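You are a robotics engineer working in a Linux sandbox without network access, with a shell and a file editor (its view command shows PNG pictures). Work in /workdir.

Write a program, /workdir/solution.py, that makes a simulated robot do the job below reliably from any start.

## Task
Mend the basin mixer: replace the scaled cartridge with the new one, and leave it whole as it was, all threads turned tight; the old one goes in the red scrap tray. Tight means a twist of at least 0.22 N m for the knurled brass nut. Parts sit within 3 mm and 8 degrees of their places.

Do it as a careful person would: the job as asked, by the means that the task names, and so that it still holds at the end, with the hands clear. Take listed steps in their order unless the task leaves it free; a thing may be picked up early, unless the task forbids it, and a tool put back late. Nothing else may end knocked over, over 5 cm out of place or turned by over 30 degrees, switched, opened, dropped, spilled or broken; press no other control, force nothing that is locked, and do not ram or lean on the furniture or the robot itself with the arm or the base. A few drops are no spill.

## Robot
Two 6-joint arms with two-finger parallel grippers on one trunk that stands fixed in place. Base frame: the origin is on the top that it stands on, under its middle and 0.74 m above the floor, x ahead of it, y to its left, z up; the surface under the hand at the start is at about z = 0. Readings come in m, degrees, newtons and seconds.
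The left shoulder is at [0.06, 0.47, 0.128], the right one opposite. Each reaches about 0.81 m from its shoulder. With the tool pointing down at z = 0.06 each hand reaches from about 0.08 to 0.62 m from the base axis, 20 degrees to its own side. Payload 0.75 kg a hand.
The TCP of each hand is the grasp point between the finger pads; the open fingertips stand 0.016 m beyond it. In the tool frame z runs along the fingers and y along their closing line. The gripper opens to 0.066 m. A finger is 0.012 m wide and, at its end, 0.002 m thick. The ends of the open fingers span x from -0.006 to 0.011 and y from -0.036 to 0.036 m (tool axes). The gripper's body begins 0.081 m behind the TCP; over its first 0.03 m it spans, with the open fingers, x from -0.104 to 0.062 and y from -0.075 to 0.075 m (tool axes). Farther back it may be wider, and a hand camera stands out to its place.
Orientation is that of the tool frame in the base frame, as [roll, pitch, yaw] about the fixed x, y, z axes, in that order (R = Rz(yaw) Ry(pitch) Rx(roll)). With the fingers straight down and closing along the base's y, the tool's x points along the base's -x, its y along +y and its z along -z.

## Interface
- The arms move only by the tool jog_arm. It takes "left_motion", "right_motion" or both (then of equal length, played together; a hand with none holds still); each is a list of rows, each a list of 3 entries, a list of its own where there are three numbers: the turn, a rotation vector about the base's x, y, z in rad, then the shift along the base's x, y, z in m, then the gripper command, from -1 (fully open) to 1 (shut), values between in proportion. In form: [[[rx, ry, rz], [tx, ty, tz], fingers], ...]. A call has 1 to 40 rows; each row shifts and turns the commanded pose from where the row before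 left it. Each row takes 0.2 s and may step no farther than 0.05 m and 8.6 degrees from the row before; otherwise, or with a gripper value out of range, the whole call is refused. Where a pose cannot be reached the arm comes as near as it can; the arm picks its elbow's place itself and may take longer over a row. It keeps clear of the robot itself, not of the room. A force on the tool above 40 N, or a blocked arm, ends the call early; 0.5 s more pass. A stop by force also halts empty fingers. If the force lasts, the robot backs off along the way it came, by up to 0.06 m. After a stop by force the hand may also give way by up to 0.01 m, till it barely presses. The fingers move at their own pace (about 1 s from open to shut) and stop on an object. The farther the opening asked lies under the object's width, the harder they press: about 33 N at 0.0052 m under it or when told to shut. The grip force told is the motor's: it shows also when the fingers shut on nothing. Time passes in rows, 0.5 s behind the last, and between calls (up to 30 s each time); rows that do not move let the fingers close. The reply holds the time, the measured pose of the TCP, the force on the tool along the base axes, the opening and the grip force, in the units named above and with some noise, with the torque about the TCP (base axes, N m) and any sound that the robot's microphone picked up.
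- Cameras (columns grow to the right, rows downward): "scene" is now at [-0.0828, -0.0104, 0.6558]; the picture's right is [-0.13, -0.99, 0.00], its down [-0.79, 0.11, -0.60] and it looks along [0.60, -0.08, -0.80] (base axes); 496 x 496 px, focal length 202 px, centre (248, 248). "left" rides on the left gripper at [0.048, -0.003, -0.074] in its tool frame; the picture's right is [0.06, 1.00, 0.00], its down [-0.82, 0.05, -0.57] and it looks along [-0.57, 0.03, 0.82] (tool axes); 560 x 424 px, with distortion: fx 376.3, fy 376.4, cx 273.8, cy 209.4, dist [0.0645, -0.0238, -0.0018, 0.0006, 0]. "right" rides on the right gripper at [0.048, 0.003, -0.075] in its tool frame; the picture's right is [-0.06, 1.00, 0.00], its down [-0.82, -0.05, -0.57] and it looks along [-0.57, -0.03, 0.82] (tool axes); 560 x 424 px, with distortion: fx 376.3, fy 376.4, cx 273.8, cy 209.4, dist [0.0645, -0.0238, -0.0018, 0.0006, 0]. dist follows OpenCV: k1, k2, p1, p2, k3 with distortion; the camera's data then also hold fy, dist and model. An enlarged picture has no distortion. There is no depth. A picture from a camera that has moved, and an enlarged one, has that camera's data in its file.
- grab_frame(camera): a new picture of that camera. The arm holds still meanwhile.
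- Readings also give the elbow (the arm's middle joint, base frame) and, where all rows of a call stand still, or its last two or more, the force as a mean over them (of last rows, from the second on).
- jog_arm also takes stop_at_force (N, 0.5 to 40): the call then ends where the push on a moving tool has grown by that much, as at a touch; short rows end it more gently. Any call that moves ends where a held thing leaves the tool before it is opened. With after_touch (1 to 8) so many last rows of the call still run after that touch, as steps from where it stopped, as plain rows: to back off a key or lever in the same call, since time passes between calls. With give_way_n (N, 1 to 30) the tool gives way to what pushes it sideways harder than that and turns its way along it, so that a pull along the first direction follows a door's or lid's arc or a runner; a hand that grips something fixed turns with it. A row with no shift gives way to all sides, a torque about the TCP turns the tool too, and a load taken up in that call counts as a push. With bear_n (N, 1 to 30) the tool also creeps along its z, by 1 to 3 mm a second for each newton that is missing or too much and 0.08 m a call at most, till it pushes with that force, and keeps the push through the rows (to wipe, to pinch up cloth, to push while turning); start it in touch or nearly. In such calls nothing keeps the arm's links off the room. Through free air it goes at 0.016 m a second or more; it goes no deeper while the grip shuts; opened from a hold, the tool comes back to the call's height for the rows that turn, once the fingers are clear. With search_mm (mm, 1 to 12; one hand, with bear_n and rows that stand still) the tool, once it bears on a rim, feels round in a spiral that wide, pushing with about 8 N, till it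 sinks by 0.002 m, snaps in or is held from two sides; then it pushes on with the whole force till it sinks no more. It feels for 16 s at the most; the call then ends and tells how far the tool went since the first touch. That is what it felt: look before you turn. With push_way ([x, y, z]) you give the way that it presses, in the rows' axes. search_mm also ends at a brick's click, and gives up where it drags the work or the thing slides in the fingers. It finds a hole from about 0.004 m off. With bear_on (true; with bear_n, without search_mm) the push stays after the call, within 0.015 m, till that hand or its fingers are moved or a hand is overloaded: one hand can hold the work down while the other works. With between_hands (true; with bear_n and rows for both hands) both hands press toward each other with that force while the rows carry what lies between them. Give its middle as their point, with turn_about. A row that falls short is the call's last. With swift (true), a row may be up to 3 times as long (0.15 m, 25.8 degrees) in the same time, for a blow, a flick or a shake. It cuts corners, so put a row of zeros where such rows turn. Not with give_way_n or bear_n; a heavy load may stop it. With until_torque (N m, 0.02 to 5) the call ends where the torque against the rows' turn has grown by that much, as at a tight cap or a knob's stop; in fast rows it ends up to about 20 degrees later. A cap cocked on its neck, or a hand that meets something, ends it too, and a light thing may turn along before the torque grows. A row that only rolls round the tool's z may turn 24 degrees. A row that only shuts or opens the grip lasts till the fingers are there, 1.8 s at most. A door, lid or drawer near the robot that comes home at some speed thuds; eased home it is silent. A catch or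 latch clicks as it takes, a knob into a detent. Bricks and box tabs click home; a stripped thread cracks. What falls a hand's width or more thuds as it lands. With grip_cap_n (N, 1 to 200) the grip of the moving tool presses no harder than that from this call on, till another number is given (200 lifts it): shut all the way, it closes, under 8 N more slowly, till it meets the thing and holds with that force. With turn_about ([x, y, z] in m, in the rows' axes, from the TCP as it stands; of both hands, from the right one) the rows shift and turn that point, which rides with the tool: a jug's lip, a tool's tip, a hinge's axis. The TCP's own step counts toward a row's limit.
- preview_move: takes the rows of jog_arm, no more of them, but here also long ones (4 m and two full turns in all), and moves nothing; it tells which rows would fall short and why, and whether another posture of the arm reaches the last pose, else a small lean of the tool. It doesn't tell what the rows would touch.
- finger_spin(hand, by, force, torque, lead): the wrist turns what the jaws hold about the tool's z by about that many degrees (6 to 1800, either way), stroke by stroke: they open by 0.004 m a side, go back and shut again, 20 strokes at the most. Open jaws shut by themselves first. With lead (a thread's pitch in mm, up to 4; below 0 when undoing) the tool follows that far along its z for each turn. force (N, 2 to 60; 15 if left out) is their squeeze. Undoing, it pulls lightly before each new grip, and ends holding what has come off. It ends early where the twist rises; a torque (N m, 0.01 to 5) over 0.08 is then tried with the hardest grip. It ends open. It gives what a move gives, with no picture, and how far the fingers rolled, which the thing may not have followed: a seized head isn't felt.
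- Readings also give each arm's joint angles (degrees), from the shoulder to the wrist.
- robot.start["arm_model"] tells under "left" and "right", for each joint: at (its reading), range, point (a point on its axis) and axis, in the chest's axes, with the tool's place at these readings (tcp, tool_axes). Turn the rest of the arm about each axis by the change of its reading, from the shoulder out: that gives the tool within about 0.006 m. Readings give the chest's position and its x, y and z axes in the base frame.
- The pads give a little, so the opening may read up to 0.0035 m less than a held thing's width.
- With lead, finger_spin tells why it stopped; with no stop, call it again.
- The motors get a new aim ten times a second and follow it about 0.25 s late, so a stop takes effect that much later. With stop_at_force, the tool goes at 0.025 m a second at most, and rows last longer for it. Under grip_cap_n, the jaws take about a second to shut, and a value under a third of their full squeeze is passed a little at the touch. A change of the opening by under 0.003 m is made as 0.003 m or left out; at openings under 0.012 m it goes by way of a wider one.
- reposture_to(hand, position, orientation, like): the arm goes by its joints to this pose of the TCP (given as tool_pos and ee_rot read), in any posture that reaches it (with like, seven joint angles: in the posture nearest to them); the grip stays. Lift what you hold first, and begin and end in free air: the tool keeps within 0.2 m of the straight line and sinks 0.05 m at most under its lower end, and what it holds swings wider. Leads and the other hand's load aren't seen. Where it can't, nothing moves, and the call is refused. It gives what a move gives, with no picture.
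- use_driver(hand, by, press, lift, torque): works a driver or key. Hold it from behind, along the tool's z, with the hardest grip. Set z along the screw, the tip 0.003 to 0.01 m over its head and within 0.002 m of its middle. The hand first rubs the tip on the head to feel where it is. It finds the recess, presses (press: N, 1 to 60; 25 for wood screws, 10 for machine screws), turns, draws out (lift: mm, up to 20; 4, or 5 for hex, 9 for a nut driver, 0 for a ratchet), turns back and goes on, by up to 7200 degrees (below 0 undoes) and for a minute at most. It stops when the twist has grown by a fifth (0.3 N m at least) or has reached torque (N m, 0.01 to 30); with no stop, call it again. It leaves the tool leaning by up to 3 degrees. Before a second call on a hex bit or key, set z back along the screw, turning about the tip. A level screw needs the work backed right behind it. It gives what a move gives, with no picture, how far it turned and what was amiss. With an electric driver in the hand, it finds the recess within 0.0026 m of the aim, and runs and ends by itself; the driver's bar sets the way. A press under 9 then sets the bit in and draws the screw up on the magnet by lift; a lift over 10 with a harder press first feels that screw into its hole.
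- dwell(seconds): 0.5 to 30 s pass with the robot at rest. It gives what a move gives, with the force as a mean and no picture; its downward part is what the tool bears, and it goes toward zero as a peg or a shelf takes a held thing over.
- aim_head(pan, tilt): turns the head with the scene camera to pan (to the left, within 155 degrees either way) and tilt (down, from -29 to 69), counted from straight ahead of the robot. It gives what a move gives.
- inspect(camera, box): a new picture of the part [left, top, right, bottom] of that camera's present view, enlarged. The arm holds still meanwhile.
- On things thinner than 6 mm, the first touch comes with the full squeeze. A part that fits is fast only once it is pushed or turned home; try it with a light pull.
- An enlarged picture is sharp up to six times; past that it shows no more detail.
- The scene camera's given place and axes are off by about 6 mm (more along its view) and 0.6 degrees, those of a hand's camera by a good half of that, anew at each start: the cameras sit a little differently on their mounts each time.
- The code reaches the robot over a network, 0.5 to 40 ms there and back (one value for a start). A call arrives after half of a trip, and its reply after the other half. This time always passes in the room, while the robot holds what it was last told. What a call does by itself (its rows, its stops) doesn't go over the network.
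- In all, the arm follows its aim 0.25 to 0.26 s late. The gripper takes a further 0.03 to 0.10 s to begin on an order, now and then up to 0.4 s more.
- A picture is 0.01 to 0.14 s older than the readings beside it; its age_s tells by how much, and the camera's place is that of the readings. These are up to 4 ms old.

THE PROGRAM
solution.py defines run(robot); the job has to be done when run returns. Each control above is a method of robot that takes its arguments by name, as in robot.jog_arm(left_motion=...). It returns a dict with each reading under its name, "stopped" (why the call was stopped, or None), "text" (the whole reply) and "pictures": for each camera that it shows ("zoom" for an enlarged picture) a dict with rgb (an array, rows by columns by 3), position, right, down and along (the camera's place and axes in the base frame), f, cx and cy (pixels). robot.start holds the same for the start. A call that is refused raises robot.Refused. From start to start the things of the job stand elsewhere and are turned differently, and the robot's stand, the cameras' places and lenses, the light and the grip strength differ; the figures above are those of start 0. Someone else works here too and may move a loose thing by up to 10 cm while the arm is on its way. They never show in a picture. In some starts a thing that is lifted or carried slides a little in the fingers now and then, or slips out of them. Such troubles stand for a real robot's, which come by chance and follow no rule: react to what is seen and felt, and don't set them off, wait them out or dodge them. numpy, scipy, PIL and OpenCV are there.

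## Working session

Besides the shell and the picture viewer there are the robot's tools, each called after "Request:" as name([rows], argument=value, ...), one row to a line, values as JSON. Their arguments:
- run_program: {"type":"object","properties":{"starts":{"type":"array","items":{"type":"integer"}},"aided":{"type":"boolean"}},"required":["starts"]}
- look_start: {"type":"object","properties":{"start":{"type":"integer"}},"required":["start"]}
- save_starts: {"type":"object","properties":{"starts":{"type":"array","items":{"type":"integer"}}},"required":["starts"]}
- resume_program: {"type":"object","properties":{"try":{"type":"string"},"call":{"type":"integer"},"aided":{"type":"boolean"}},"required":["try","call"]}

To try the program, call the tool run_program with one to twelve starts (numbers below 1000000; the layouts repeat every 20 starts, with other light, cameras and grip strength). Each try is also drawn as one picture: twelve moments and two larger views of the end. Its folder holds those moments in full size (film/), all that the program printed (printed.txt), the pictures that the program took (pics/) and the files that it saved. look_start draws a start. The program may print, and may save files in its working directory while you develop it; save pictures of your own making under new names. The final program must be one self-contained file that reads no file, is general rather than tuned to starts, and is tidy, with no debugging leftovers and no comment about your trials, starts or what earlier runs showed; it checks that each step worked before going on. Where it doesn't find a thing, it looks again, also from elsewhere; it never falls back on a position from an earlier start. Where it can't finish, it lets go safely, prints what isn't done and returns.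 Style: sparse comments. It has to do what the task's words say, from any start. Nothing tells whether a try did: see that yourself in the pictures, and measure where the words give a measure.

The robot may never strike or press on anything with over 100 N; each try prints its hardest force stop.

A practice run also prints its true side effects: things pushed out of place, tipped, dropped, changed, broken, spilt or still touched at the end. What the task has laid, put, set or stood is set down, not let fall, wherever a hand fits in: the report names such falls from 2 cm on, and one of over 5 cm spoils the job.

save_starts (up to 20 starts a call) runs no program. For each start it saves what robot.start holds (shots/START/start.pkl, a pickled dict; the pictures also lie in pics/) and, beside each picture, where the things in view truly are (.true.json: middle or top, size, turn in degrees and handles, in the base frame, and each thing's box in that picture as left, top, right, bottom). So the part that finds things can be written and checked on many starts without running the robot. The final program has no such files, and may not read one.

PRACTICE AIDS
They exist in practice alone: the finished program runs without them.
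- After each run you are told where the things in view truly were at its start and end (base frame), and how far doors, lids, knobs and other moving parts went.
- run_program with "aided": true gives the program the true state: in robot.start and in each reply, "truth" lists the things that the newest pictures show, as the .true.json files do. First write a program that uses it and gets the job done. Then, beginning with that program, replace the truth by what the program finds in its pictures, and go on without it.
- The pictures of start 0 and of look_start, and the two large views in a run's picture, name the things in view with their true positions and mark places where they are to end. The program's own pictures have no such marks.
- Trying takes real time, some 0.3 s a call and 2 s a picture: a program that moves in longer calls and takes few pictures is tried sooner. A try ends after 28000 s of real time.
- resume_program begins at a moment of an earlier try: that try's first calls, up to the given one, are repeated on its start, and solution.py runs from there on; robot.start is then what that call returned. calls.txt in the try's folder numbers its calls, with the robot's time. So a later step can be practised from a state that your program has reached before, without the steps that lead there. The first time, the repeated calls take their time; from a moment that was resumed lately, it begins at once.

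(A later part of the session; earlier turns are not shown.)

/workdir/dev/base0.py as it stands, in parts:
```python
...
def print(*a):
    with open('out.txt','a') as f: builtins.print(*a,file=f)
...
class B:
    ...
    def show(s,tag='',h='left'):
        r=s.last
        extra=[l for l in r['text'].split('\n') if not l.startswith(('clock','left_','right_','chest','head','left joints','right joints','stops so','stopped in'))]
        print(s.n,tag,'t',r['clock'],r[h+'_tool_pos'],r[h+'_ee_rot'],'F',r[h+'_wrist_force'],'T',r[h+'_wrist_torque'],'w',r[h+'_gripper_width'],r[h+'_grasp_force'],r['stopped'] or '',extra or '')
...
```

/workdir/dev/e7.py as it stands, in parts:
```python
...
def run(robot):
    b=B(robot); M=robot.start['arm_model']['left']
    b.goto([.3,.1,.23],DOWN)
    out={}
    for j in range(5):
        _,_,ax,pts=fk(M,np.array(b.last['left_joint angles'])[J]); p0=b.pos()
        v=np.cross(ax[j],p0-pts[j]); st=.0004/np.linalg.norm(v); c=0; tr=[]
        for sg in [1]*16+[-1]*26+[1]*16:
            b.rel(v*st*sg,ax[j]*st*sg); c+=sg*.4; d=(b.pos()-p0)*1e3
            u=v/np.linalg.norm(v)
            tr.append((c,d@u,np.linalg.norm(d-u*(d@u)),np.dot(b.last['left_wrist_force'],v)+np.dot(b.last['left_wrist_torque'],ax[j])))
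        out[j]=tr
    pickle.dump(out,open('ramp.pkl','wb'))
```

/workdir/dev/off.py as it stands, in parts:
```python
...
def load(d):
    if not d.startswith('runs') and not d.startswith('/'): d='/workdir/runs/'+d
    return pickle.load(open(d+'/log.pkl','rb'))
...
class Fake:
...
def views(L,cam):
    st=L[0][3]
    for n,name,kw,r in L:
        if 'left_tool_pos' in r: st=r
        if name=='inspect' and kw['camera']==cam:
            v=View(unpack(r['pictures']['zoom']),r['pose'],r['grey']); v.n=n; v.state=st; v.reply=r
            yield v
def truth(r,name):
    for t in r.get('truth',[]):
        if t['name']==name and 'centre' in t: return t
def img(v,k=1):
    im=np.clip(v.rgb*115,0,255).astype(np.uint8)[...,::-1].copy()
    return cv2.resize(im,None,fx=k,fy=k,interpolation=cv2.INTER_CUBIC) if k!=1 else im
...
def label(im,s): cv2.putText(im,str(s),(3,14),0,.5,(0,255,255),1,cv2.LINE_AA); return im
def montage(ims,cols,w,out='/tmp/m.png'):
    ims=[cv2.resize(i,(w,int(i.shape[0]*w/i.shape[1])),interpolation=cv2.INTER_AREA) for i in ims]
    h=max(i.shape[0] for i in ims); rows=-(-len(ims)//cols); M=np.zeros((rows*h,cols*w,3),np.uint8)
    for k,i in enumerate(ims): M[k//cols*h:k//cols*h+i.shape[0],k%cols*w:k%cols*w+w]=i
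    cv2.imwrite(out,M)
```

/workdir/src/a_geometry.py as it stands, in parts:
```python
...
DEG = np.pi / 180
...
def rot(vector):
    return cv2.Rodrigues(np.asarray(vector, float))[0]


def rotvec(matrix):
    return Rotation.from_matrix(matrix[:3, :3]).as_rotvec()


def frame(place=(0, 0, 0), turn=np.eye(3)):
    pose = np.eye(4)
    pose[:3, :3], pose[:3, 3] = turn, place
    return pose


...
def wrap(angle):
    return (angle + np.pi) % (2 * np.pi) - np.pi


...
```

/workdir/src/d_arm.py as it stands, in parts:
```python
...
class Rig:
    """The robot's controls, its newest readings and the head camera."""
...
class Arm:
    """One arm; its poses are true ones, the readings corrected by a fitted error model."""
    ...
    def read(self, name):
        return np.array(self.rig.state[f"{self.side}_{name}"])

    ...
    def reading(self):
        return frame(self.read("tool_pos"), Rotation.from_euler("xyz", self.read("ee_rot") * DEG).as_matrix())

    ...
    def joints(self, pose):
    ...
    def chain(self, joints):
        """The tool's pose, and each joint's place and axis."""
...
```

```bash
cd /workdir; sed -e 's/  */ /g; s/\[ /[/g' runs/014_start4/out.txt | cut -c1-170 | awk '/pick old/{c++} c>=1' | grep -v -e coarse -e corr | awk '/pick/{p=(++n==1)} /put/{p=1} p' | sed -e "s/'size.*'yaw/'yaw/; s/ lean//; s/ err//" | awk '/put scaled/{k++} k!=1' 
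```

```text
[191] --- pick old
[194] trim F=[1.1 -0.9 2.7] Tz=0.02 w=40.9=0.35=[-0.3 0. 35.9]
[197] down F=[-0.2 0.1 2.2] Tz=-0.01 w=40.9=0.35=[-0.3 0.2 30.4]
[198] down F=[0.7 -1.1 1.5] Tz=0.0 w=40.9=0.35=[-0.2 -0.3 24.6]
[199] down F=[1. 0.6 2.2] Tz=-0.03 w=40.9=0.26=[-0.6 0.4 18.3]
[200] down F=[0.2 -0.6 3.5] Tz=0.0 w=40.9=0.54=[0.7 -0.2 12.7]
[201] down F=[0. 0.3 1.8] Tz=0.02 w=40.9=0.47=[0.4 0.1 6.1]
[202] down F=[-0.4 -1. 2.4] Tz=-0.01 w=40.9=0.55=[0.4 -0.1 1.6]
[203] down F=[0.6 -1.1 1.9] Tz=0.0 w=40.9=0.55=[0.8 -0.2 1. ]
[204] down F=[0.3 -0.3 1.8] Tz=-0.03 w=40.9=0.41=[-0. 0.8 -1.6]
[205] shut F=[-1.2 0.6 2.6] Tz=0.04 w=23.8=0.33=[-0.5 0.7 -1.7]
[208] lifted F=[0.3 -0.7 -3.9] Tz=-0.01 w=23.8=1.61=[-0.2 0.6 44.8]
[261] --- put scaled cartridge
[266] down F=[0.6 -0.7 1. ] Tz=0.0 w=23.8=0.53=[-0. -0.2 38.7]
[267] down F=[-0.3 -1.1 1.8] Tz=-0.01 w=23.8=0.53=[0.2 -0.4 35.6]
[268] down F=[-1.3 1.7 0.7] Tz=0.01 w=23.8=0.24=[-0.2 0.4 31.3]
[269] down F=[-1.1 0.9 3.4] Tz=-0.02 w=23.8=0.15=[-0.3 0.5 31. ]
[270] down F=[0.4 0. 11.8] Tz=-0.01 w=23.8=0.43=[0.1 -0.2 28.2]
[271] down F=[-0.6 0.3 11.7] Tz=0.01 w=23.8=0.83=[0.4 -1. 27.7]
[272] down F=[-0.9 1.9 13.2] Tz=0.01 w=23.8=1.03=[0.5 -1.5 27.2]
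[273] down F=[0.5 1. 17.3] Tz=-0.02 w=23.8=1.23=[0.9 -1.9 25.7]
[274] down F=[-0.5 1.4 17.9] Tz=-0.01 w=23.8=1.43=[0.7 -2.4 24.3]
[275] down F=[-0.9 2.3 18.2] Tz=0.0 w=23.8=1.63=[1.3 -2.8 22.7]
[276] down F=[0.6 0. 16.1] Tz=0.02 w=23.8=1.73=[1.4 -3. 18.8]
[277] down F=[-0.5 2.4 21.3] Tz=-0.01 w=23.8=1.83=[1.5 -3.5 18. ]
[278] down F=[-2.1 3.4 25.7] Tz=-0.05 w=23.8=2.14=[1.6 -3.9 17.9]
[279] down F=[-1.4 3.7 28.4] Tz=-0.04 w=23.8=2.54=[1.7 -4.3 17.5]
[280] ease F=[-1.2 3.1 25.9] Tz=-0.08 w=23.8=2.54=[1.6 -4.4 17.5]
[281] ease F=[-0.6 2.4 20.5] Tz=-0.1 w=23.8=2.54=[1.6 -4.4 17.5]
[282] ease F=[-2.3 3.7 16.4] Tz=-0.08 w=23.8=2.54=[1.5 -4.4 17.5]
[283] ease F=[-1.1 2.2 14. ] Tz=-0.03 w=23.8=2.34=[1.5 -4.3 17.4]
[284] ease F=[0. 0.9 13.5] Tz=-0.06 w=23.8=2.14=[1.4 -4.1 17.4]
[285] ease F=[-0.2 0.9 10.7] Tz=-0.04 w=23.8=1.94=[1.4 -4. 17.4]
[286] ease F=[-0.6 0.3 6.9] Tz=-0.03 w=23.8=1.74=[1.3 -3.8 17.4]
[287] ease F=[0.1 -2.1 3.4] Tz=-0.04 w=23.8=1.54=[1.2 -3.6 17.4]
[290] open F=[0.5 -0.6 2.2] Tz=0.0 w=39.6=0.93=[1.6 -1.7 15.7]
[294] {'name': 'scaled cartridge', 'centre': [0.206, 0.096, 0.155], 'yaw': -88.0, 'tilt': 8, 'foot_top_z': [0.118, 0.193]}
[314] --- put knurled brass nut
[319] down F=[0.1 -0.7 3.2] Tz=-0.03 w=46.9=0.39=[-0.3 -0.4 27.6]
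[320] down F=[0.6 -2.8 7.9] Tz=0.04 w=46.9=0.75=[0.1 -1.8 26.9]
[321] ease F=[0.3 -0.2 5.9] Tz=-0.01 w=46.9=0.75=[0.1 -1.9 26.8]
[322] ease F=[-1. -0.2 1.2] Tz=0.0 w=46.9=0.79=[0.1 -1.7 26.8]
[326] back F=[-1.2 1.4 0. ] Tz=0.01 w=57.8=0.68=[0.4 -1.8 28.2]
[327] trim F=[-1.2 2.8 -1.7] Tz=-0.04 w=57.8=1.02=[-0.9 0.9 27.8]
[328] trim F=[-0.8 -0.1 -0.5] Tz=0.02 w=57.8=1.02=[-0.8 0.8 27.8]
[329] trim F=[-0.4 1.8 0.9] Tz=0.01 w=57.8=1.20=[1.1 0.4 27.7]
[330] shut F=[-0.2 -0.6 2.7] Tz=-0.01 w=47.2=1.24=[1.7 -0.2 27.6]
[331] roll -90.6 F=[0.9 -1. 3. ] Tz=0.07 w=46.9=1.27=[5.1 -0.8 28. ]
[332] roll -30.3 F=[1.5 -2.1 1.7] Tz=-0.01 w=46.9=1.03=[2.1 -2.5 27.9]
[333] roll 30.0 F=[-0.3 -0.5 0.6] Tz=-0.01 w=46.9=0.64=[0.2 -3.2 27.4]
[334] roll 89.5 F=[-2.5 1.6 1.4] Tz=0.03 w=46.9=0.37=[-2.2 -2.8 27. ]
[335] roll 149.3 F=[-2.1 4. 4.2] Tz=0.11 w=46.9=0.72=[-1.3 -1.8 26.7]
[336] {'name': 'knurled brass nut', 'centre': [0.206, 0.096, 0.162], 'yaw': 82.0, 'tilt': 14, 'foot_top_z': [0.147, 0.177]}
[338] back F=[1. 0. 0.6] Tz=0.02 w=57.8=1.18=[1.6 -1.2 26.1]
[339] trim F=[-0.1 -0.1 -0.3] Tz=0.0 w=57.8=1.10=[1.3 -1. 26. ]
[340] trim F=[-0.6 2.6 0. ] Tz=0.01 w=57.8=1.31=[-1.3 1.1 25.8]
[341] trim F=[-0.9 2.4 -0.4] Tz=0.04 w=57.8=1.30=[-1.4 1.1 25.7]
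[342] shut F=[-0.9 1.7 4.2] Tz=0.13 w=34.3=1.21=[-2.1 0.3 26.3]
[343] STOP stopped in row 2 (left hand): the torque grew by the amount asked; the commanded pose is now the measured one
[343] roll -144.5 F=[-1.1 2.1 1.1] Tz=-0.22 w=34.3=1.27=[-3.4 0.6 26.2]
[344] tight -144.8 F=[-0.4 1.3 1.8] Tz=-0.01 w=34.3=1.27
[345] tight -144.5 F=[-1.3 -0.1 2.7] Tz=0.1 w=34.3=1.27
[346] tight -143.5 F=[-1.7 3. 1.2] Tz=0.19 w=34.3=1.35
[347] tight -142.1 F=[-1.6 3.5 -0.8] Tz=0.22 w=34.3=1.34
[348] tight -140.4 F=[-2.4 3.2 2.7] Tz=0.18 w=34.0=1.34
[349] tight -138.9 F=[-0.7 3.1 2.5] Tz=0.18 w=34.0=1.32
[350] tight -137.4 F=[-0.2 3.2 2.2] Tz=0.15 w=34.0=1.32
[351] tight -135.2 F=[-1. 2.1 3.5] Tz=0.14 w=34.0=1.21
[358] {'name': 'knurled brass nut', 'centre': [0.206, 0.097, 0.151], 'yaw': 70.0, 'tilt': 6, 'foot_top_z': [0.14, 0.163]}
[377] --- put chrome cover
[380] trim F=[1.8 -5.8 0.8] Tz=0.03 w=52.5=0.40=[-0.4 -1.5 23.2]
[381] trim F=[1.9 -4.5 0.3] Tz=0.03 w=52.5=0.58=[-0.6 -1.1 23.3]
[382] trim F=[1.8 -6.2 0.4] Tz=0.02 w=52.5=0.79=[-0.6 -0.7 23.3]
[383] trim F=[1.1 -5.9 1.1] Tz=0.01 w=52.5=0.93=[-0.7 -0.2 23.3]
[384] trim F=[0.5 -5.2 1.3] Tz=-0.01 w=52.5=0.93=[-0.4 0.2 23.4]
[387] down F=[1.4 -7.3 2.5] Tz=0.03 w=52.5=1.07=[-0.3 0.6 23.4]
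[388] down F=[1.5 -8.2 6.4] Tz=0.05 w=52.5=1.10=[0.2 -0.5 19.8]
[389] down F=[1.6 -5.8 2.6] Tz=0.02 w=52.5=1.33=[0. 1.3 16. ]
[390] down F=[0.9 -2.7 1.5] Tz=0.03 w=52.5=1.30=[0.3 1. 14.9]
[391] down F=[-0.4 -1. 7.4] Tz=-0.01 w=52.5=1.20=[0.5 1.3 14.2]
[392] ease F=[0.1 -0.5 5.4] Tz=-0.05 w=52.5=1.20=[0.5 1.3 14.1]
[393] ease F=[-0.3 0. 0.4] Tz=-0.01 w=52.5=1.20=[0.5 1.4 14.1]
[396] open F=[-0.3 3. -0.4] Tz=0.01 w=66.0=1.19=[1.2 2.2 14. ]
[400] {'name': 'chrome cover', 'centre': [0.205, 0.101, 0.151], 'yaw': -90.0, 'tilt': 1, 'foot_top_z': [0.137, 0.166]}
[419] --- put mixer lever
[422] trim F=[0.1 -2.6 14.8] Tz=0.0 w=37.0=0.83=[-1.8 -1.8 33.3]
[423] trim F=[-0.4 -2. 14.5] Tz=0.0 w=37.0=0.95=[-1. -1. 33.]
[424] trim F=[0.1 -2.8 13.1] Tz=-0.01 w=37.0=0.96=[0.1 0.3 32.3]
[427] down F=[0.3 -2.2 15.7] Tz=-0.01 w=37.0=0.96=[0.4 0.5 31.1]
[428] down F=[-0.6 -3.3 16.6] Tz=0.02 w=37.0=1.09=[0.4 0.1 28.2]
[429] down F=[1.4 -3.7 16.2] Tz=-0.01 w=37.0=1.18=[0.8 -0.5 25.4]
[430] down F=[-0.4 -2. 2.5] Tz=-0.01 w=37.0=1.05=[-0.6 2.4 13.3]
[431] down F=[-0.1 -1.1 6.5] Tz=0.0 w=37.0=0.97=[0.1 1.5 10.3]
[432] down F=[0. -0.5 7.3] Tz=0.0 w=37.0=0.94=[0.4 0.8 8.8]
[433] down F=[-0.1 0.1 6.8] Tz=0.01 w=37.0=0.77=[0.2 0.5 5.6]
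[434] down F=[0.6 -1.1 10.5] Tz=-0.05 w=37.0=0.75=[0.7 -0.9 4.1]
[435] down F=[0.9 -3. 14. ] Tz=-0.02 w=37.0=1.00=[0.7 -1.8 4. ]
[436] down F=[-1. -0.8 12.9] Tz=-0.03 w=37.0=1.06=[0.3 -1.7 3.5]
[437] down F=[-0.4 -3.5 15.5] Tz=0.02 w=37.0=0.92=[-0. -1. 1.1]
[438] down F=[0. -0.9 17. ] Tz=0.0 w=37.0=1.13=[0. -1. 0.8]
[439] down F=[0.5 -3.5 20.3] Tz=-0.03 w=37.0=1.20=[0. -0.8 0.4]
[440] down F=[0.2 -4.2 18.2] Tz=0.0 w=37.0=1.20=[0.1 -0.5 -1.6]
[441] down F=[0.4 -3.5 19.1] Tz=-0.02 w=37.0=1.20=[0.1 -0.4 -1.8]
[442] down F=[-0.4 -0.7 18.7] Tz=-0.05 w=37.0=0.92=[-0. -0.4 -3.6]
[443] down F=[-0.2 -1.6 21.9] Tz=-0.02 w=36.0=0.87=[0.3 0. -6.2]
[444] down F=[0.4 -1.7 23.5] Tz=-0.02 w=36.0=1.00=[0.1 -0.5 -7. ]
[445] down F=[-0.5 -0.7 26. ] Tz=0.03 w=36.0=1.06=[0.3 -0.4 -7.7]
[446] down F=[-1.2 1.9 31. ] Tz=-0.03 w=36.0=1.27=[0.4 -0.6 -7.7]
[447] down F=[-1.1 0.8 32.5] Tz=-0.02 w=36.0=1.41=[0.4 -0.7 -7.7]
[448] down F=[-0.3 1.6 36.7] Tz=0.0 w=36.0=1.71=[0.5 -0.8 -7.6]
[449] down F=[-1.2 2.6 40.6] Tz=-0.02 w=36.0=1.87=[0.4 -0.9 -7.6]
[450] ease F=[-1.8 0.8 35.4] Tz=-0.01 w=36.0=1.93=[0.4 -0.9 -7.6]
[451] ease F=[-1.4 0.8 30.6] Tz=0.01 w=36.0=1.93=[0.4 -0.9 -7.6]
[452] ease F=[-0.7 1.3 26.5] Tz=-0.02 w=36.0=1.93=[0.4 -0.9 -7.6]
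[453] ease F=[-1. 0.9 21. ] Tz=0.0 w=36.0=1.87=[0.4 -0.8 -7.6]
[454] ease F=[-0.2 -0.2 18.7] Tz=0.06 w=36.0=1.70=[0.4 -0.6 -7.6]
[455] ease F=[0.9 -1.5 18.3] Tz=0.02 w=36.0=1.48=[0.3 -0.3 -7.6]
[456] ease F=[-0.4 -0.8 16.6] Tz=0.05 w=36.0=1.12=[0.2 -0.1 -7.7]
[459] open F=[3.4 -2.6 15.3] Tz=0.07 w=51.2=1.50=[7.2 1.7 -7.8]
[463] {'name': 'mixer lever', 'centre': [0.196, 0.134, 0.167], 'yaw': -76.0, 'tilt': 3, 'foot_top_z': [0.15, 0.183]}
[466] cpu 6.0 wall 350
```

```bash
cd /workdir; cat > dev/a7.py <<'EOF'
exec(open('/workdir/dev/off.py').read())
L=load(sys.argv[1]); a,z=int(sys.argv[2]),int(sys.argv[3])
V=[v for c in('left','right','scene') for v in views(L,c) if a<=v.n<=z]; V.sort(key=lambda v:v.n)
montage([label(img(v),v.n) for v in V],int(sys.argv[4]),int(sys.argv[5]))
EOF
python3 dev/a7.py 014_start4 30 999 8 250
```

```text
(no output)
```

View /tmp/m.png

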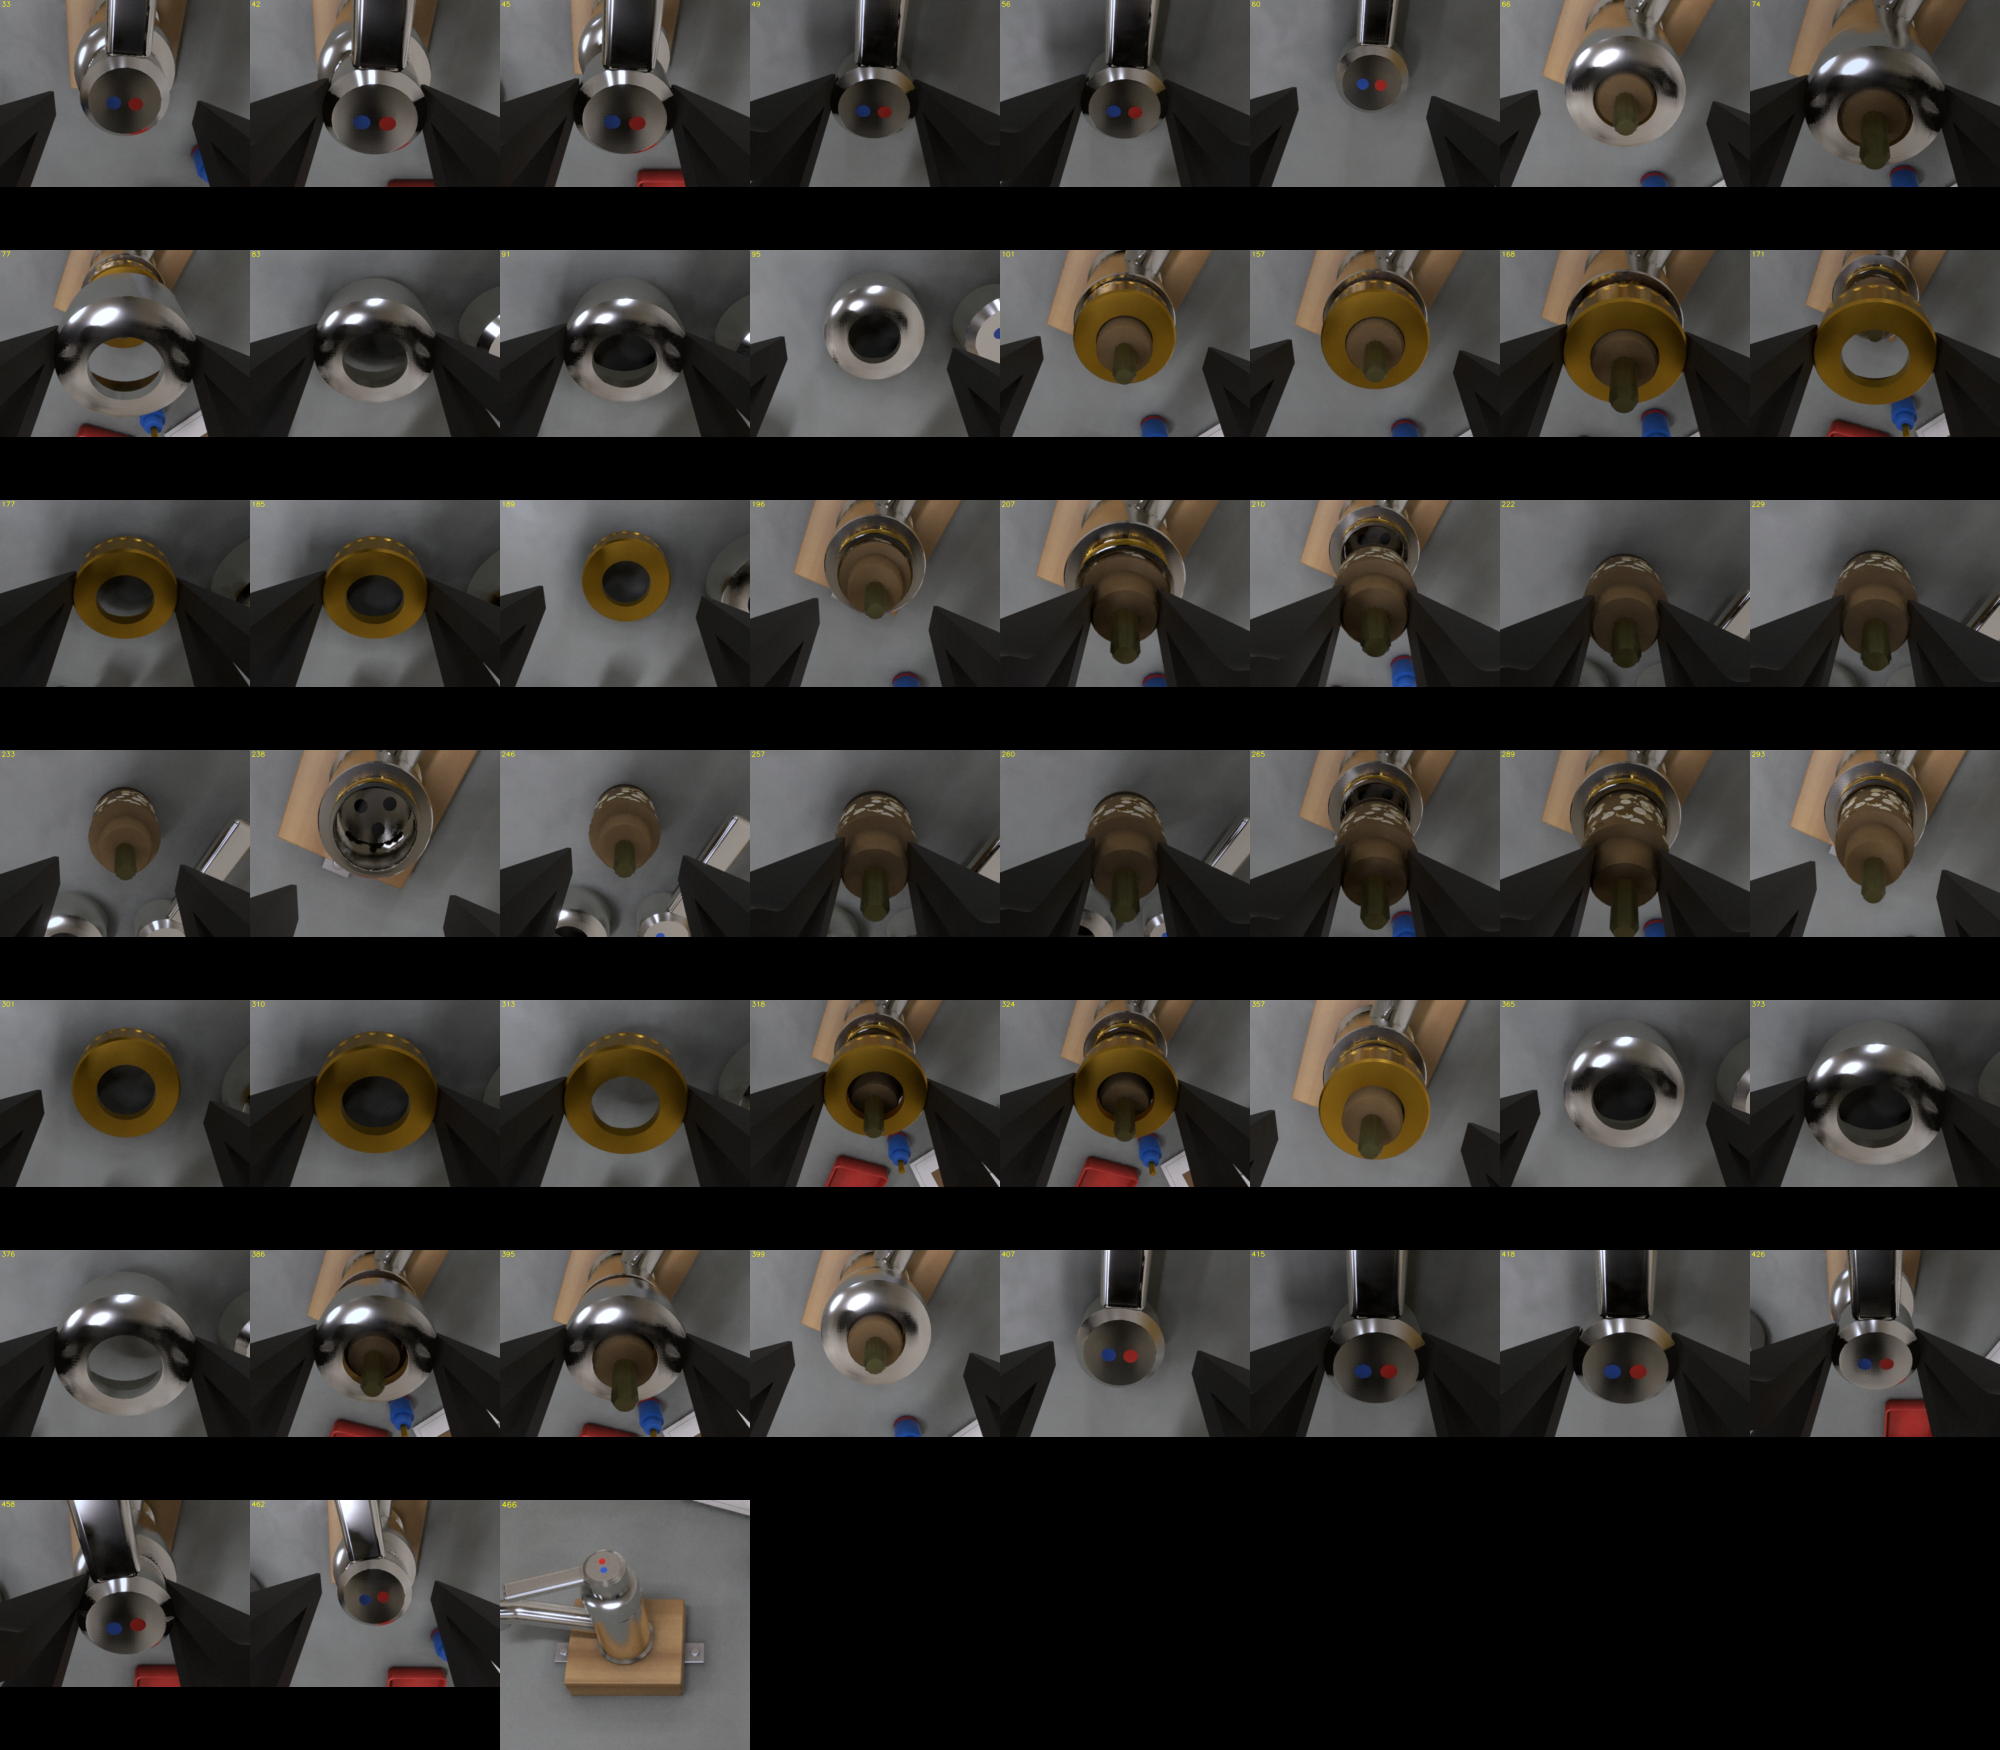

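```bash
cd /workdir; sed -n '151,218p' runs/014_start7/out.txt | sed -e 's/  */ /g; s/\[ /[/g' -e "s/'size.*'yaw/'yaw/; s/ lean//; s/ err//; s/Tz=[^ ]* //" | grep -v -e ease -e coarse| awk 'NR<15||NR>28' | cut -c1-130; cat > dev/a8.py <<'EOF'
exec(open('/workdir/dev/off.py').read())
for d in sys.argv[1:]:
  L=load(d); rig=Rig(Fake(L)); side='left'; a=Arm(rig,side); aim=a.order; D=[];T=[]
  for n,name,kw,r in L:
    if name=='jog_arm' and side+'_motion' in kw:
        for w,t,g in kw[side+'_motion']: aim=frame(aim[:3,3]+t,rot(w)@aim[:3,:3])
        rig.state=r
        if r['stopped']: break
        q=a.joints(a.reading); tool,pl,ax=a.chain(q); F=a.read('wrist_force'); M=a.read('wrist_torque')
        if norm(tool[:2,3]-truth(L[0][3],'chrome cover')['centre'][:2])<.02:
            T.append([(np.cross(tool[:3,3]-p,F)+M)@x for p,x in zip(pl,ax)]); D.append(wrap(q-a.joints(aim)))
  D=np.array(D);T=np.array(T)
  for j in range(6):
    k,c=np.polyfit(D[:,j],T[:,j],1); print(d,j,'k',round(k,1),'c',round(c,2),'res',(T[:,j]-k*D[:,j]-c).std().round(3),'range',T[:,j].min().round(2),T[:,j].max().round(2))
EOF
python3 dev/a8.py 014_start4 014_start7
```

```text
[227] --- put scaled cartridge
[229] corr F=[0.2 -0.3 1. ] w=23.7=0.24=[-1.3 0.9 10.2]
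[230] trim F=[-0.8 -0.6 0.6] w=23.7=0.16=[-1.1 0.6 8.4]
[231] trim F=[-0.1 -0.1 1.6] w=23.7=0.83=[1.3 -0.8 8.5]
[232] trim F=[-0.4 0.5 1.2] w=23.7=0.57=[0.6 -0.5 7.7]
[233] trim F=[-0.1 -0.8 0.4] w=23.7=0.57=[0.8 -0.1 7.4]
[234] trim F=[-0.7 0.1 -1. ] w=23.7=0.24=[-0.6 0.3 7.3]
[235] trim F=[0.2 0.5 -1. ] w=23.7=0.24=[-0.7 0.3 7.3]
[236] trim F=[-1.1 -0.1 -0.2] w=23.7=0.24=[-0.7 0.3 7.3]
[237] trim F=[-1.7 0.9 -0.8] w=23.7=0.13=[-1.2 0.1 6.6]
[240] down F=[-0.6 0.3 1.3] w=23.7=0.60=[1.8 -0.5 5.7]
[241] down F=[0.3 -0.4 1.9] w=23.7=0.60=[1.9 -1. 3.3]
[242] down F=[-2.2 -0.2 11.4] w=23.7=0.60=[1.5 -1.1 1.8]
[247] open F=[0.8 -0.6 0. ] w=39.6=0.15=[-2. -0.4 1.7]
[272] down F=[-0.1 -0.9 2.1] w=39.6=0.67=[0.2 -0.1 -0.6]
[273] shut F=[-0.2 -1. 6.4] w=23.7=0.58=[0.1 0.1 -1.3]
[276] lifted F=[0.8 0. -3.7] w=23.7=1.55=[-4.3 1.1 21.4]
[279] --- put scaled cartridge
[281] corr F=[0.6 -1.8 1.6] w=23.7=0.82=[-0.5 -1. 41.1]
[282] trim F=[0.6 -2. 1.2] w=23.7=0.45=[0.8 0.6 38. ]
[283] trim F=[-1.2 -0.8 -1.4] w=23.7=0.45=[0.7 0.8 37.7]
[284] trim F=[0.9 -1. 0.8] w=23.7=0.45=[0.7 0.8 37.6]
[285] trim F=[-0.5 0.5 0.3] w=23.7=0.45=[0.5 0.7 37.5]
[286] trim F=[0.1 0.1 0. ] w=23.7=1.13=[-2.3 -1.5 37.5]
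[287] trim F=[-0.3 0.7 -1.8] w=23.7=0.72=[-0.3 -1.3 37.5]
[288] trim F=[2.4 -2.3 1. ] w=23.7=0.67=[-0.8 0.3 35.6]
[289] trim F=[1.7 -2.6 0.8] w=23.7=0.63=[-0.4 0.7 35.5]
[292] down F=[2.3 -2.3 0. ] w=23.7=0.41=[0.4 1.1 34.2]
[293] down F=[1.5 -1.6 6.6] w=23.7=0.32=[0.5 0.8 32. ]
[294] down F=[0. -1.9 9.7] w=23.7=0.40=[1.3 -0.2 31.8]
[295] down F=[0.1 -0.7 12.1] w=23.7=0.63=[1.3 -0.3 31.7]
[296] down F=[-0.8 0.9 13.7] w=23.7=0.91=[1.5 -0.8 31.6]
[297] down F=[-1. 1.5 16.1] w=23.7=1.29=[1.5 -1. 31.5]
[298] down F=[-1.2 2.7 18.3] w=23.7=1.59=[1.5 -1.1 31.5]
[299] down F=[-1.3 3. 20.1] w=23.7=1.99=[1.8 -1.6 31.4]
[300] down F=[-1.5 1.4 22.4] w=23.7=2.39=[2.3 -2.5 31.5]
[301] down F=[-2. 2.2 27.9] w=23.7=2.88=[2.7 -3. 31.5]
[314] open F=[-2.1 2.8 0.1] w=39.6=0.77=[0.9 -1. 30.1]
[318] {'name': 'scaled cartridge', 'centre': [0.295, 0.114, 0.156], 'yaw': -85.0, 'tilt': 49, 'foot_top_z': [0.116, 0.196]}
014_start4 0 k 19.4 c 0.05 res 0.193 range -0.67 0.45
014_start4 1 k 162.4 c -0.61 res 1.412 range -11.41 1.5
014_start4 2 k 144.7 c 0.71 res 1.052 range -7.49 2.02
014_start4 3 k 7.1 c -0.0 res 0.121 range -0.56 0.26
014_start4 4 k 32.0 c -0.7 res 0.458 range -1.15 1.25
014_start4 5 k 4.2 c -0.01 res 0.024 range -0.12 0.1
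014_start7 0 k 74.2 c -0.02 res 0.284 range -2.41 2.19
014_start7 1 k 201.7 c -1.46 res 1.779 range -16.03 1.25
014_start7 2 k 178.8 c 1.11 res 1.663 range -12.68 1.73
014_start7 3 k 30.0 c 0.03 res 0.183 range -1.19 0.8
014_start7 4 k 22.3 c -0.56 res 0.618 range -1.77 3.35
014_start7 5 k 2.8 c -0.01 res 0.028 range -0.16 0.08
```

```bash
cd /workdir; cat > dev/a9.py <<'EOF'
exec(open('/workdir/dev/off.py').read())
d=sys.argv[1]; R=[tuple(map(int,x.split('-'))) for x in sys.argv[2:]]
L=load(d); rig=Rig(Fake(L)); side='left'; a=Arm(rig,side); aim=a.order; pc=pq=0
f=lambda v:' '.join(f'{x:5.2f}' for x in v[:5])
for n,name,kw,r in L:
    if name=='jog_arm' and side+'_motion' in kw:
        for w,t,g in kw[side+'_motion']: aim=frame(aim[:3,3]+t,rot(w)@aim[:3,:3])
        rig.state=r
        if r['stopped']: aim=a.reading
        q=a.joints(a.reading); c=a.joints(aim); tool,pl,ax=a.chain(q); F=a.read('wrist_force'); M=a.read('wrist_torque')
        T=[(np.cross(tool[:3,3]-p,F)+M)@x for p,x in zip(pl,ax)]
        if any(x<=n<=y for x,y in R): print(n,'dc',f((c-pc)/DEG),'| dq',f((q-pq)/DEG),'| lag',f((c-q)/DEG),'| T',f(T[3:]))
        pc,pq=c,q
EOF
python3 dev/a9.py 014_start7 229-241 281-293
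```

```text
229 dc -0.40  2.77  1.53  0.05 -3.50 | dq -0.05  2.36  1.82 -0.06 -3.28 | lag -0.75  1.93  0.67  0.26 -2.98 | T  0.01  0.07  0.03
230 dc -0.00  0.15  0.11 -0.18 -0.59 | dq -0.12  0.37  0.09  0.07 -0.39 | lag -0.62  1.71  0.68  0.01 -3.17 | T -0.09  0.22  0.05
231 dc -0.00  0.06  0.05 -0.12 -0.37 | dq  0.01 -0.07  0.04 -0.24 -0.62 | lag -0.63  1.84  0.68  0.13 -2.93 | T  0.02  0.15  0.04
232 dc -0.00  0.08  0.05  0.15  0.18 | dq  0.04  0.22 -0.01 -0.01  0.07 | lag -0.67  1.69  0.75  0.29 -2.82 | T  0.03  0.11 -0.04
233 dc -0.00  0.00  0.00  0.12  0.15 | dq  0.12  0.06  0.01 -0.00 -0.07 | lag -0.79  1.63  0.73  0.41 -2.60 | T -0.15 -0.05  0.01
234 dc -0.00  0.00  0.00 -0.00  0.17 | dq -0.03  0.05 -0.03  0.08  0.33 | lag -0.76  1.57  0.76  0.33 -2.75 | T -0.01  0.01  0.02
235 dc -0.00  0.00  0.00 -0.07 -0.14 | dq -0.01 -0.02  0.02  0.00  0.00 | lag -0.76  1.59  0.74  0.27 -2.89 | T  0.07 -0.08 -0.05
236 dc -0.00  0.00  0.00 -0.06 -0.16 | dq -0.00 -0.00  0.00  0.00 -0.00 | lag -0.76  1.60  0.74  0.21 -3.05 | T -0.08  0.23 -0.03
237 dc -0.00  0.00  0.00 -0.06 -0.16 | dq -0.18  0.19 -0.00  0.07  0.02 | lag -0.57  1.41  0.74  0.07 -3.23 | T  0.04  0.43  0.01
238 dc  0.00  0.00  0.00  0.00  0.00 | dq -0.02  0.02 -0.02 -0.00 -0.00 | lag -0.55  1.39  0.76  0.07 -3.22 | T -0.11  0.49  0.01
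240 dc  0.00  0.45  0.31  0.02 -0.93 | dq -0.05  0.14  0.08  0.10 -0.87 | lag -0.51  1.70  0.99 -0.00 -3.29 | T -0.01  0.26  0.00
241 dc  0.00  0.46  0.30  0.01 -0.47 | dq -0.10  0.39  0.24 -0.02 -0.63 | lag -0.41  1.76  1.06  0.03 -3.13 | T -0.14  0.04 -0.06
281 dc -0.03  0.07  2.49  0.26 -2.41 | dq -0.00  0.01  2.39  0.00 -2.40 | lag -0.05 -0.19  1.50  0.52 -2.10 | T -0.15 -0.21  0.04
282 dc -0.00  0.00  0.18  0.21 -0.06 | dq  0.01  0.06  0.49  0.40 -0.35 | lag -0.07 -0.25  1.19  0.33 -1.81 | T -0.21 -0.28  0.02
283 dc -0.00  0.00  0.01 -0.22 -0.02 | dq  0.00 -0.05  0.13 -0.00 -0.08 | lag -0.07 -0.20  1.07  0.11 -1.75 | T -0.18 -0.05 -0.02
284 dc -0.00  0.00  0.00 -0.23 -0.06 | dq  0.00 -0.00  0.02 -0.00 -0.03 | lag -0.07 -0.20  1.05 -0.11 -1.79 | T  0.05 -0.17  0.01
285 dc -0.00  0.00  0.00 -0.23 -0.06 | dq -0.03 -0.01  0.03 -0.00 -0.02 | lag -0.04 -0.19  1.02 -0.34 -1.82 | T  0.02  0.23  0.03
286 dc -0.00  0.00  0.00 -0.18 -0.07 | dq -0.05  0.05 -0.07 -0.70  0.02 | lag  0.01 -0.24  1.08  0.19 -1.91 | T  0.12  0.11  0.00
287 dc -0.00  0.00  0.00  0.62 -0.03 | dq -0.00  0.03 -0.04  0.40 -0.19 | lag  0.01 -0.27  1.12  0.41 -1.75 | T  0.03  0.08  0.01
288 dc -0.00  0.00  0.00  0.23  0.21 | dq  0.01 -0.05  0.43  0.10 -0.08 | lag  0.00 -0.22  0.69  0.54 -1.45 | T  0.10 -0.57 -0.00
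289 dc -0.00  0.00  0.00  0.10 -0.15 | dq  0.01  0.06 -0.07  0.10  0.11 | lag -0.01 -0.28  0.76  0.54 -1.72 | T -0.07 -0.53  0.01
290 dc  0.00  0.00  0.00  0.00  0.00 | dq  0.02 -0.00  0.03  0.00 -0.02 | lag -0.02 -0.27  0.73  0.54 -1.69 | T -0.02 -0.55 -0.00
292 dc -0.00  0.02  0.55 -0.03 -0.70 | dq -0.01 -0.06  0.31  0.20 -0.35 | lag -0.01 -0.19  0.97  0.31 -2.04 | T  0.07 -0.50 -0.02
293 dc -0.00  0.02  0.54 -0.16 -0.67 | dq -0.01 -0.10  0.57 -0.00 -0.67 | lag  0.00 -0.07  0.94  0.15 -2.05 | T  0.04 -0.28 -0.01
```

```bash
cd /workdir; cat > dev/a10.py <<'EOF'
exec(open('/workdir/dev/off.py').read())
d=sys.argv[1]
L=load(d); rig=Rig(Fake(L)); side='left'; a=Arm(rig,side); aim=a.order
tags={int(l[1:l.index(']')]):l[l.index(']')+1:].split()[0] for l in open('runs/'+d+'/out.txt') if l[0]=='[' and 'F=' in l}
for n,name,kw,r in L:
    if name=='jog_arm' and side+'_motion' in kw:
        for w,t,g in kw[side+'_motion']: aim=frame(aim[:3,3]+t,rot(w)@aim[:3,:3])
        rig.state=r
        if r['stopped']: aim=a.reading
        extra=[l for l in r['text'].split('\n') if not l.startswith(('clock','left_','right_','chest','head','left joints','right joints','stops so'))]
        if (tags.get(n) in sys.argv[4:] or extra) and int(sys.argv[2])<=n<int(sys.argv[3]): print(n,tags.get(n),((aim-a.reading)[:3,3]*1e3).round(1),(rotvec(aim@inv(a.reading))/DEG).round(1),r['left_wrist_force'],str(extra)[:150])
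EOF
python3 dev/a10.py 014_start7 0 300 corr lifted open
```

```text
31 corr [ 0.8 -0.2  5.8] [-1.6 -1.4  0.3] [4.0, -5.1, 2.4] []
44 lifted [ 0.3 -1.7  6.1] [-1.5 -1.2  0.5] [-0.8, 2.1, -3.5] ['heard: pop']
48 corr [ 1.7 -3.5 -6.7] [-0.  -0.5  0.1] [-0.6, -0.9, 1.8] []
61 open [ 2.3 -1.5 -5.1] [ 0.  -0.6 -0.1] [1.4, 0.3, 0.3] []
68 corr [ 2.  -2.5 -6.3] [-0.2 -0.5  0. ] [0.7, -0.5, 2.5] []
79 lifted [ 1.6 -2.1  2.9] [-1.  -1.   0.1] [-2.1, 2.7, -2.9] []
83 corr [ 1.6 -2.7 -8.4] [-0.  -0.3  0. ] [1.0, -1.0, 2.0] []
94 open [ 4.2 -3.1 -4.7] [-0.1 -0.6  0.2] [-0.9, -0.2, -0.1] []
101 corr [ 1.5 -1.8 -5.3] [-0.3 -0.6  0.2] [0.1, 0.0, 1.3] []
159 corr [0.4 0.  1.3] [-1.4 -1.2  0.2] [3.6, -5.0, 1.5] []
174 lifted [ 0.5 -2.3  5. ] [-1.7 -1.1  0.1] [-0.6, 0.7, -3.1] []
178 corr [ 0.1 -3.  -9.8] [ 0.  -0.   0.2] [-0.2, 0.3, 0.6] []
197 open [ 3.7 -3.5 -7.6] [-0.3 -0.4  0.1] [1.3, -1.3, -0.8] []
204 corr [ 1.5 -3.1 -7.7] [-0.2 -0.5  0.2] [0.9, -0.8, 1.9] []
225 lifted [ 1.8 -1.5  5. ] [-1.6 -1.2  0.4] [-1.5, 1.4, -3.2] []
229 corr [  3.2  -2.6 -10.2] [ 0.2 -0.4  0.1] [0.2, -0.3, 1.0] []
247 open [ 3.4 -1.3 -8.5] [ 0.1 -0.7  0.2] [0.8, -0.6, 0.0] []
258 corr [  2.6  -1.  -11.8] [ 0.2 -0.2  0.4] [-0.4, -0.2, 1.4] []
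276 lifted [ 5.9 -1.7 -3.6] [ 0.  -1.3  0.3] [0.8, 0.0, -3.7] []
281 corr [ 2.2 -0.7 -6.4] [-0.4 -0.9  0.1] [0.6, -1.8, 1.6] []
```

```bash
cd /workdir; cat >> dev/off.py <<'EOF'
def plot(series,out='/tmp/m.png',W=1800,H=260):
    ims=[]
    for name,x,ys in series:
        im=np.full((H,W,3),255,np.uint8); x=np.array(x,float); ys=[np.array(y,float) for y in ys]
        lo=min(np.nanmin(y) for y in ys); hi=max(np.nanmax(y) for y in ys)
        px=lambda v:((v-x.min())/(np.ptp(x)+1e-9)*(W-60)+50).astype(int); py=lambda v:(H-15-(v-lo)/(hi-lo+1e-9)*(H-30)).astype(int)
        st=10**np.floor(np.log10((hi-lo)/2.5+1e-9)); st*=5 if (hi-lo)/st>14 else 1
        for g in np.arange(np.ceil(lo/st),hi/st)*st: cv2.line(im,(50,int(py(g))),(W,int(py(g))),(200,200,200) if abs(g)>1e-9 else (90,90,90)); cv2.putText(im,f'{g:.3g}',(2,int(py(g))+4),0,.4,(0,0,0))
        for g in np.linspace(x.min(),x.max(),16): cv2.putText(im,f'{g:.0f}',(int(px(g))-8,H-2),0,.4,(0,0,0))
        for y,c in zip(ys,[(0,0,255),(255,0,0),(0,150,0),(0,0,0),(200,0,200)]): cv2.polylines(im,[np.c_[px(x),py(y)].astype(np.int32)],False,c,1,cv2.LINE_AA)
        cv2.putText(im,name,(60,12),0,.5,(0,0,0)); ims.append(im)
    cv2.imwrite(out,np.vstack(ims))
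EOF
cat > dev/a11.py <<'EOF'
exec(open('/workdir/dev/off.py').read())
d=sys.argv[1]
L=load(d); rig=Rig(Fake(L)); side='left'; a=Arm(rig,side); aim=a.order; D=[]
for n,name,kw,r in L:
    if name=='jog_arm' and side+'_motion' in kw and n<int(sys.argv[2]):
        for w,t,g in kw[side+'_motion']: aim=frame(aim[:3,3]+t,rot(w)@aim[:3,:3])
        rig.state=r
        if r['stopped']: aim=a.reading
        q=a.joints(a.reading); c=a.joints(aim); tool,pl,ax=a.chain(q); F=a.read('wrist_force'); M=a.read('wrist_torque')
        T=[(np.cross(tool[:3,3]-p,F)+M)@x for p,x in zip(pl,ax)]
        D.append(np.r_[n,(c-q)/DEG,T,a.reading[2,3]])
D=np.array(D)
plot([(f'j{j+1} lag(red) -T/k(blue)',D[:,0],[np.clip(D[:,1+j],-5,5),np.clip(-D[:,7+j]/k/DEG,-5,5)]) for j,k in((0,100),(1,200),(2,180),(3,30),(4,30))]+[('z',D[:,0],[D[:,13]])],H=200,W=1500)
EOF
python3 dev/a11.py 014_start7 320
```

```text
(no output)
```

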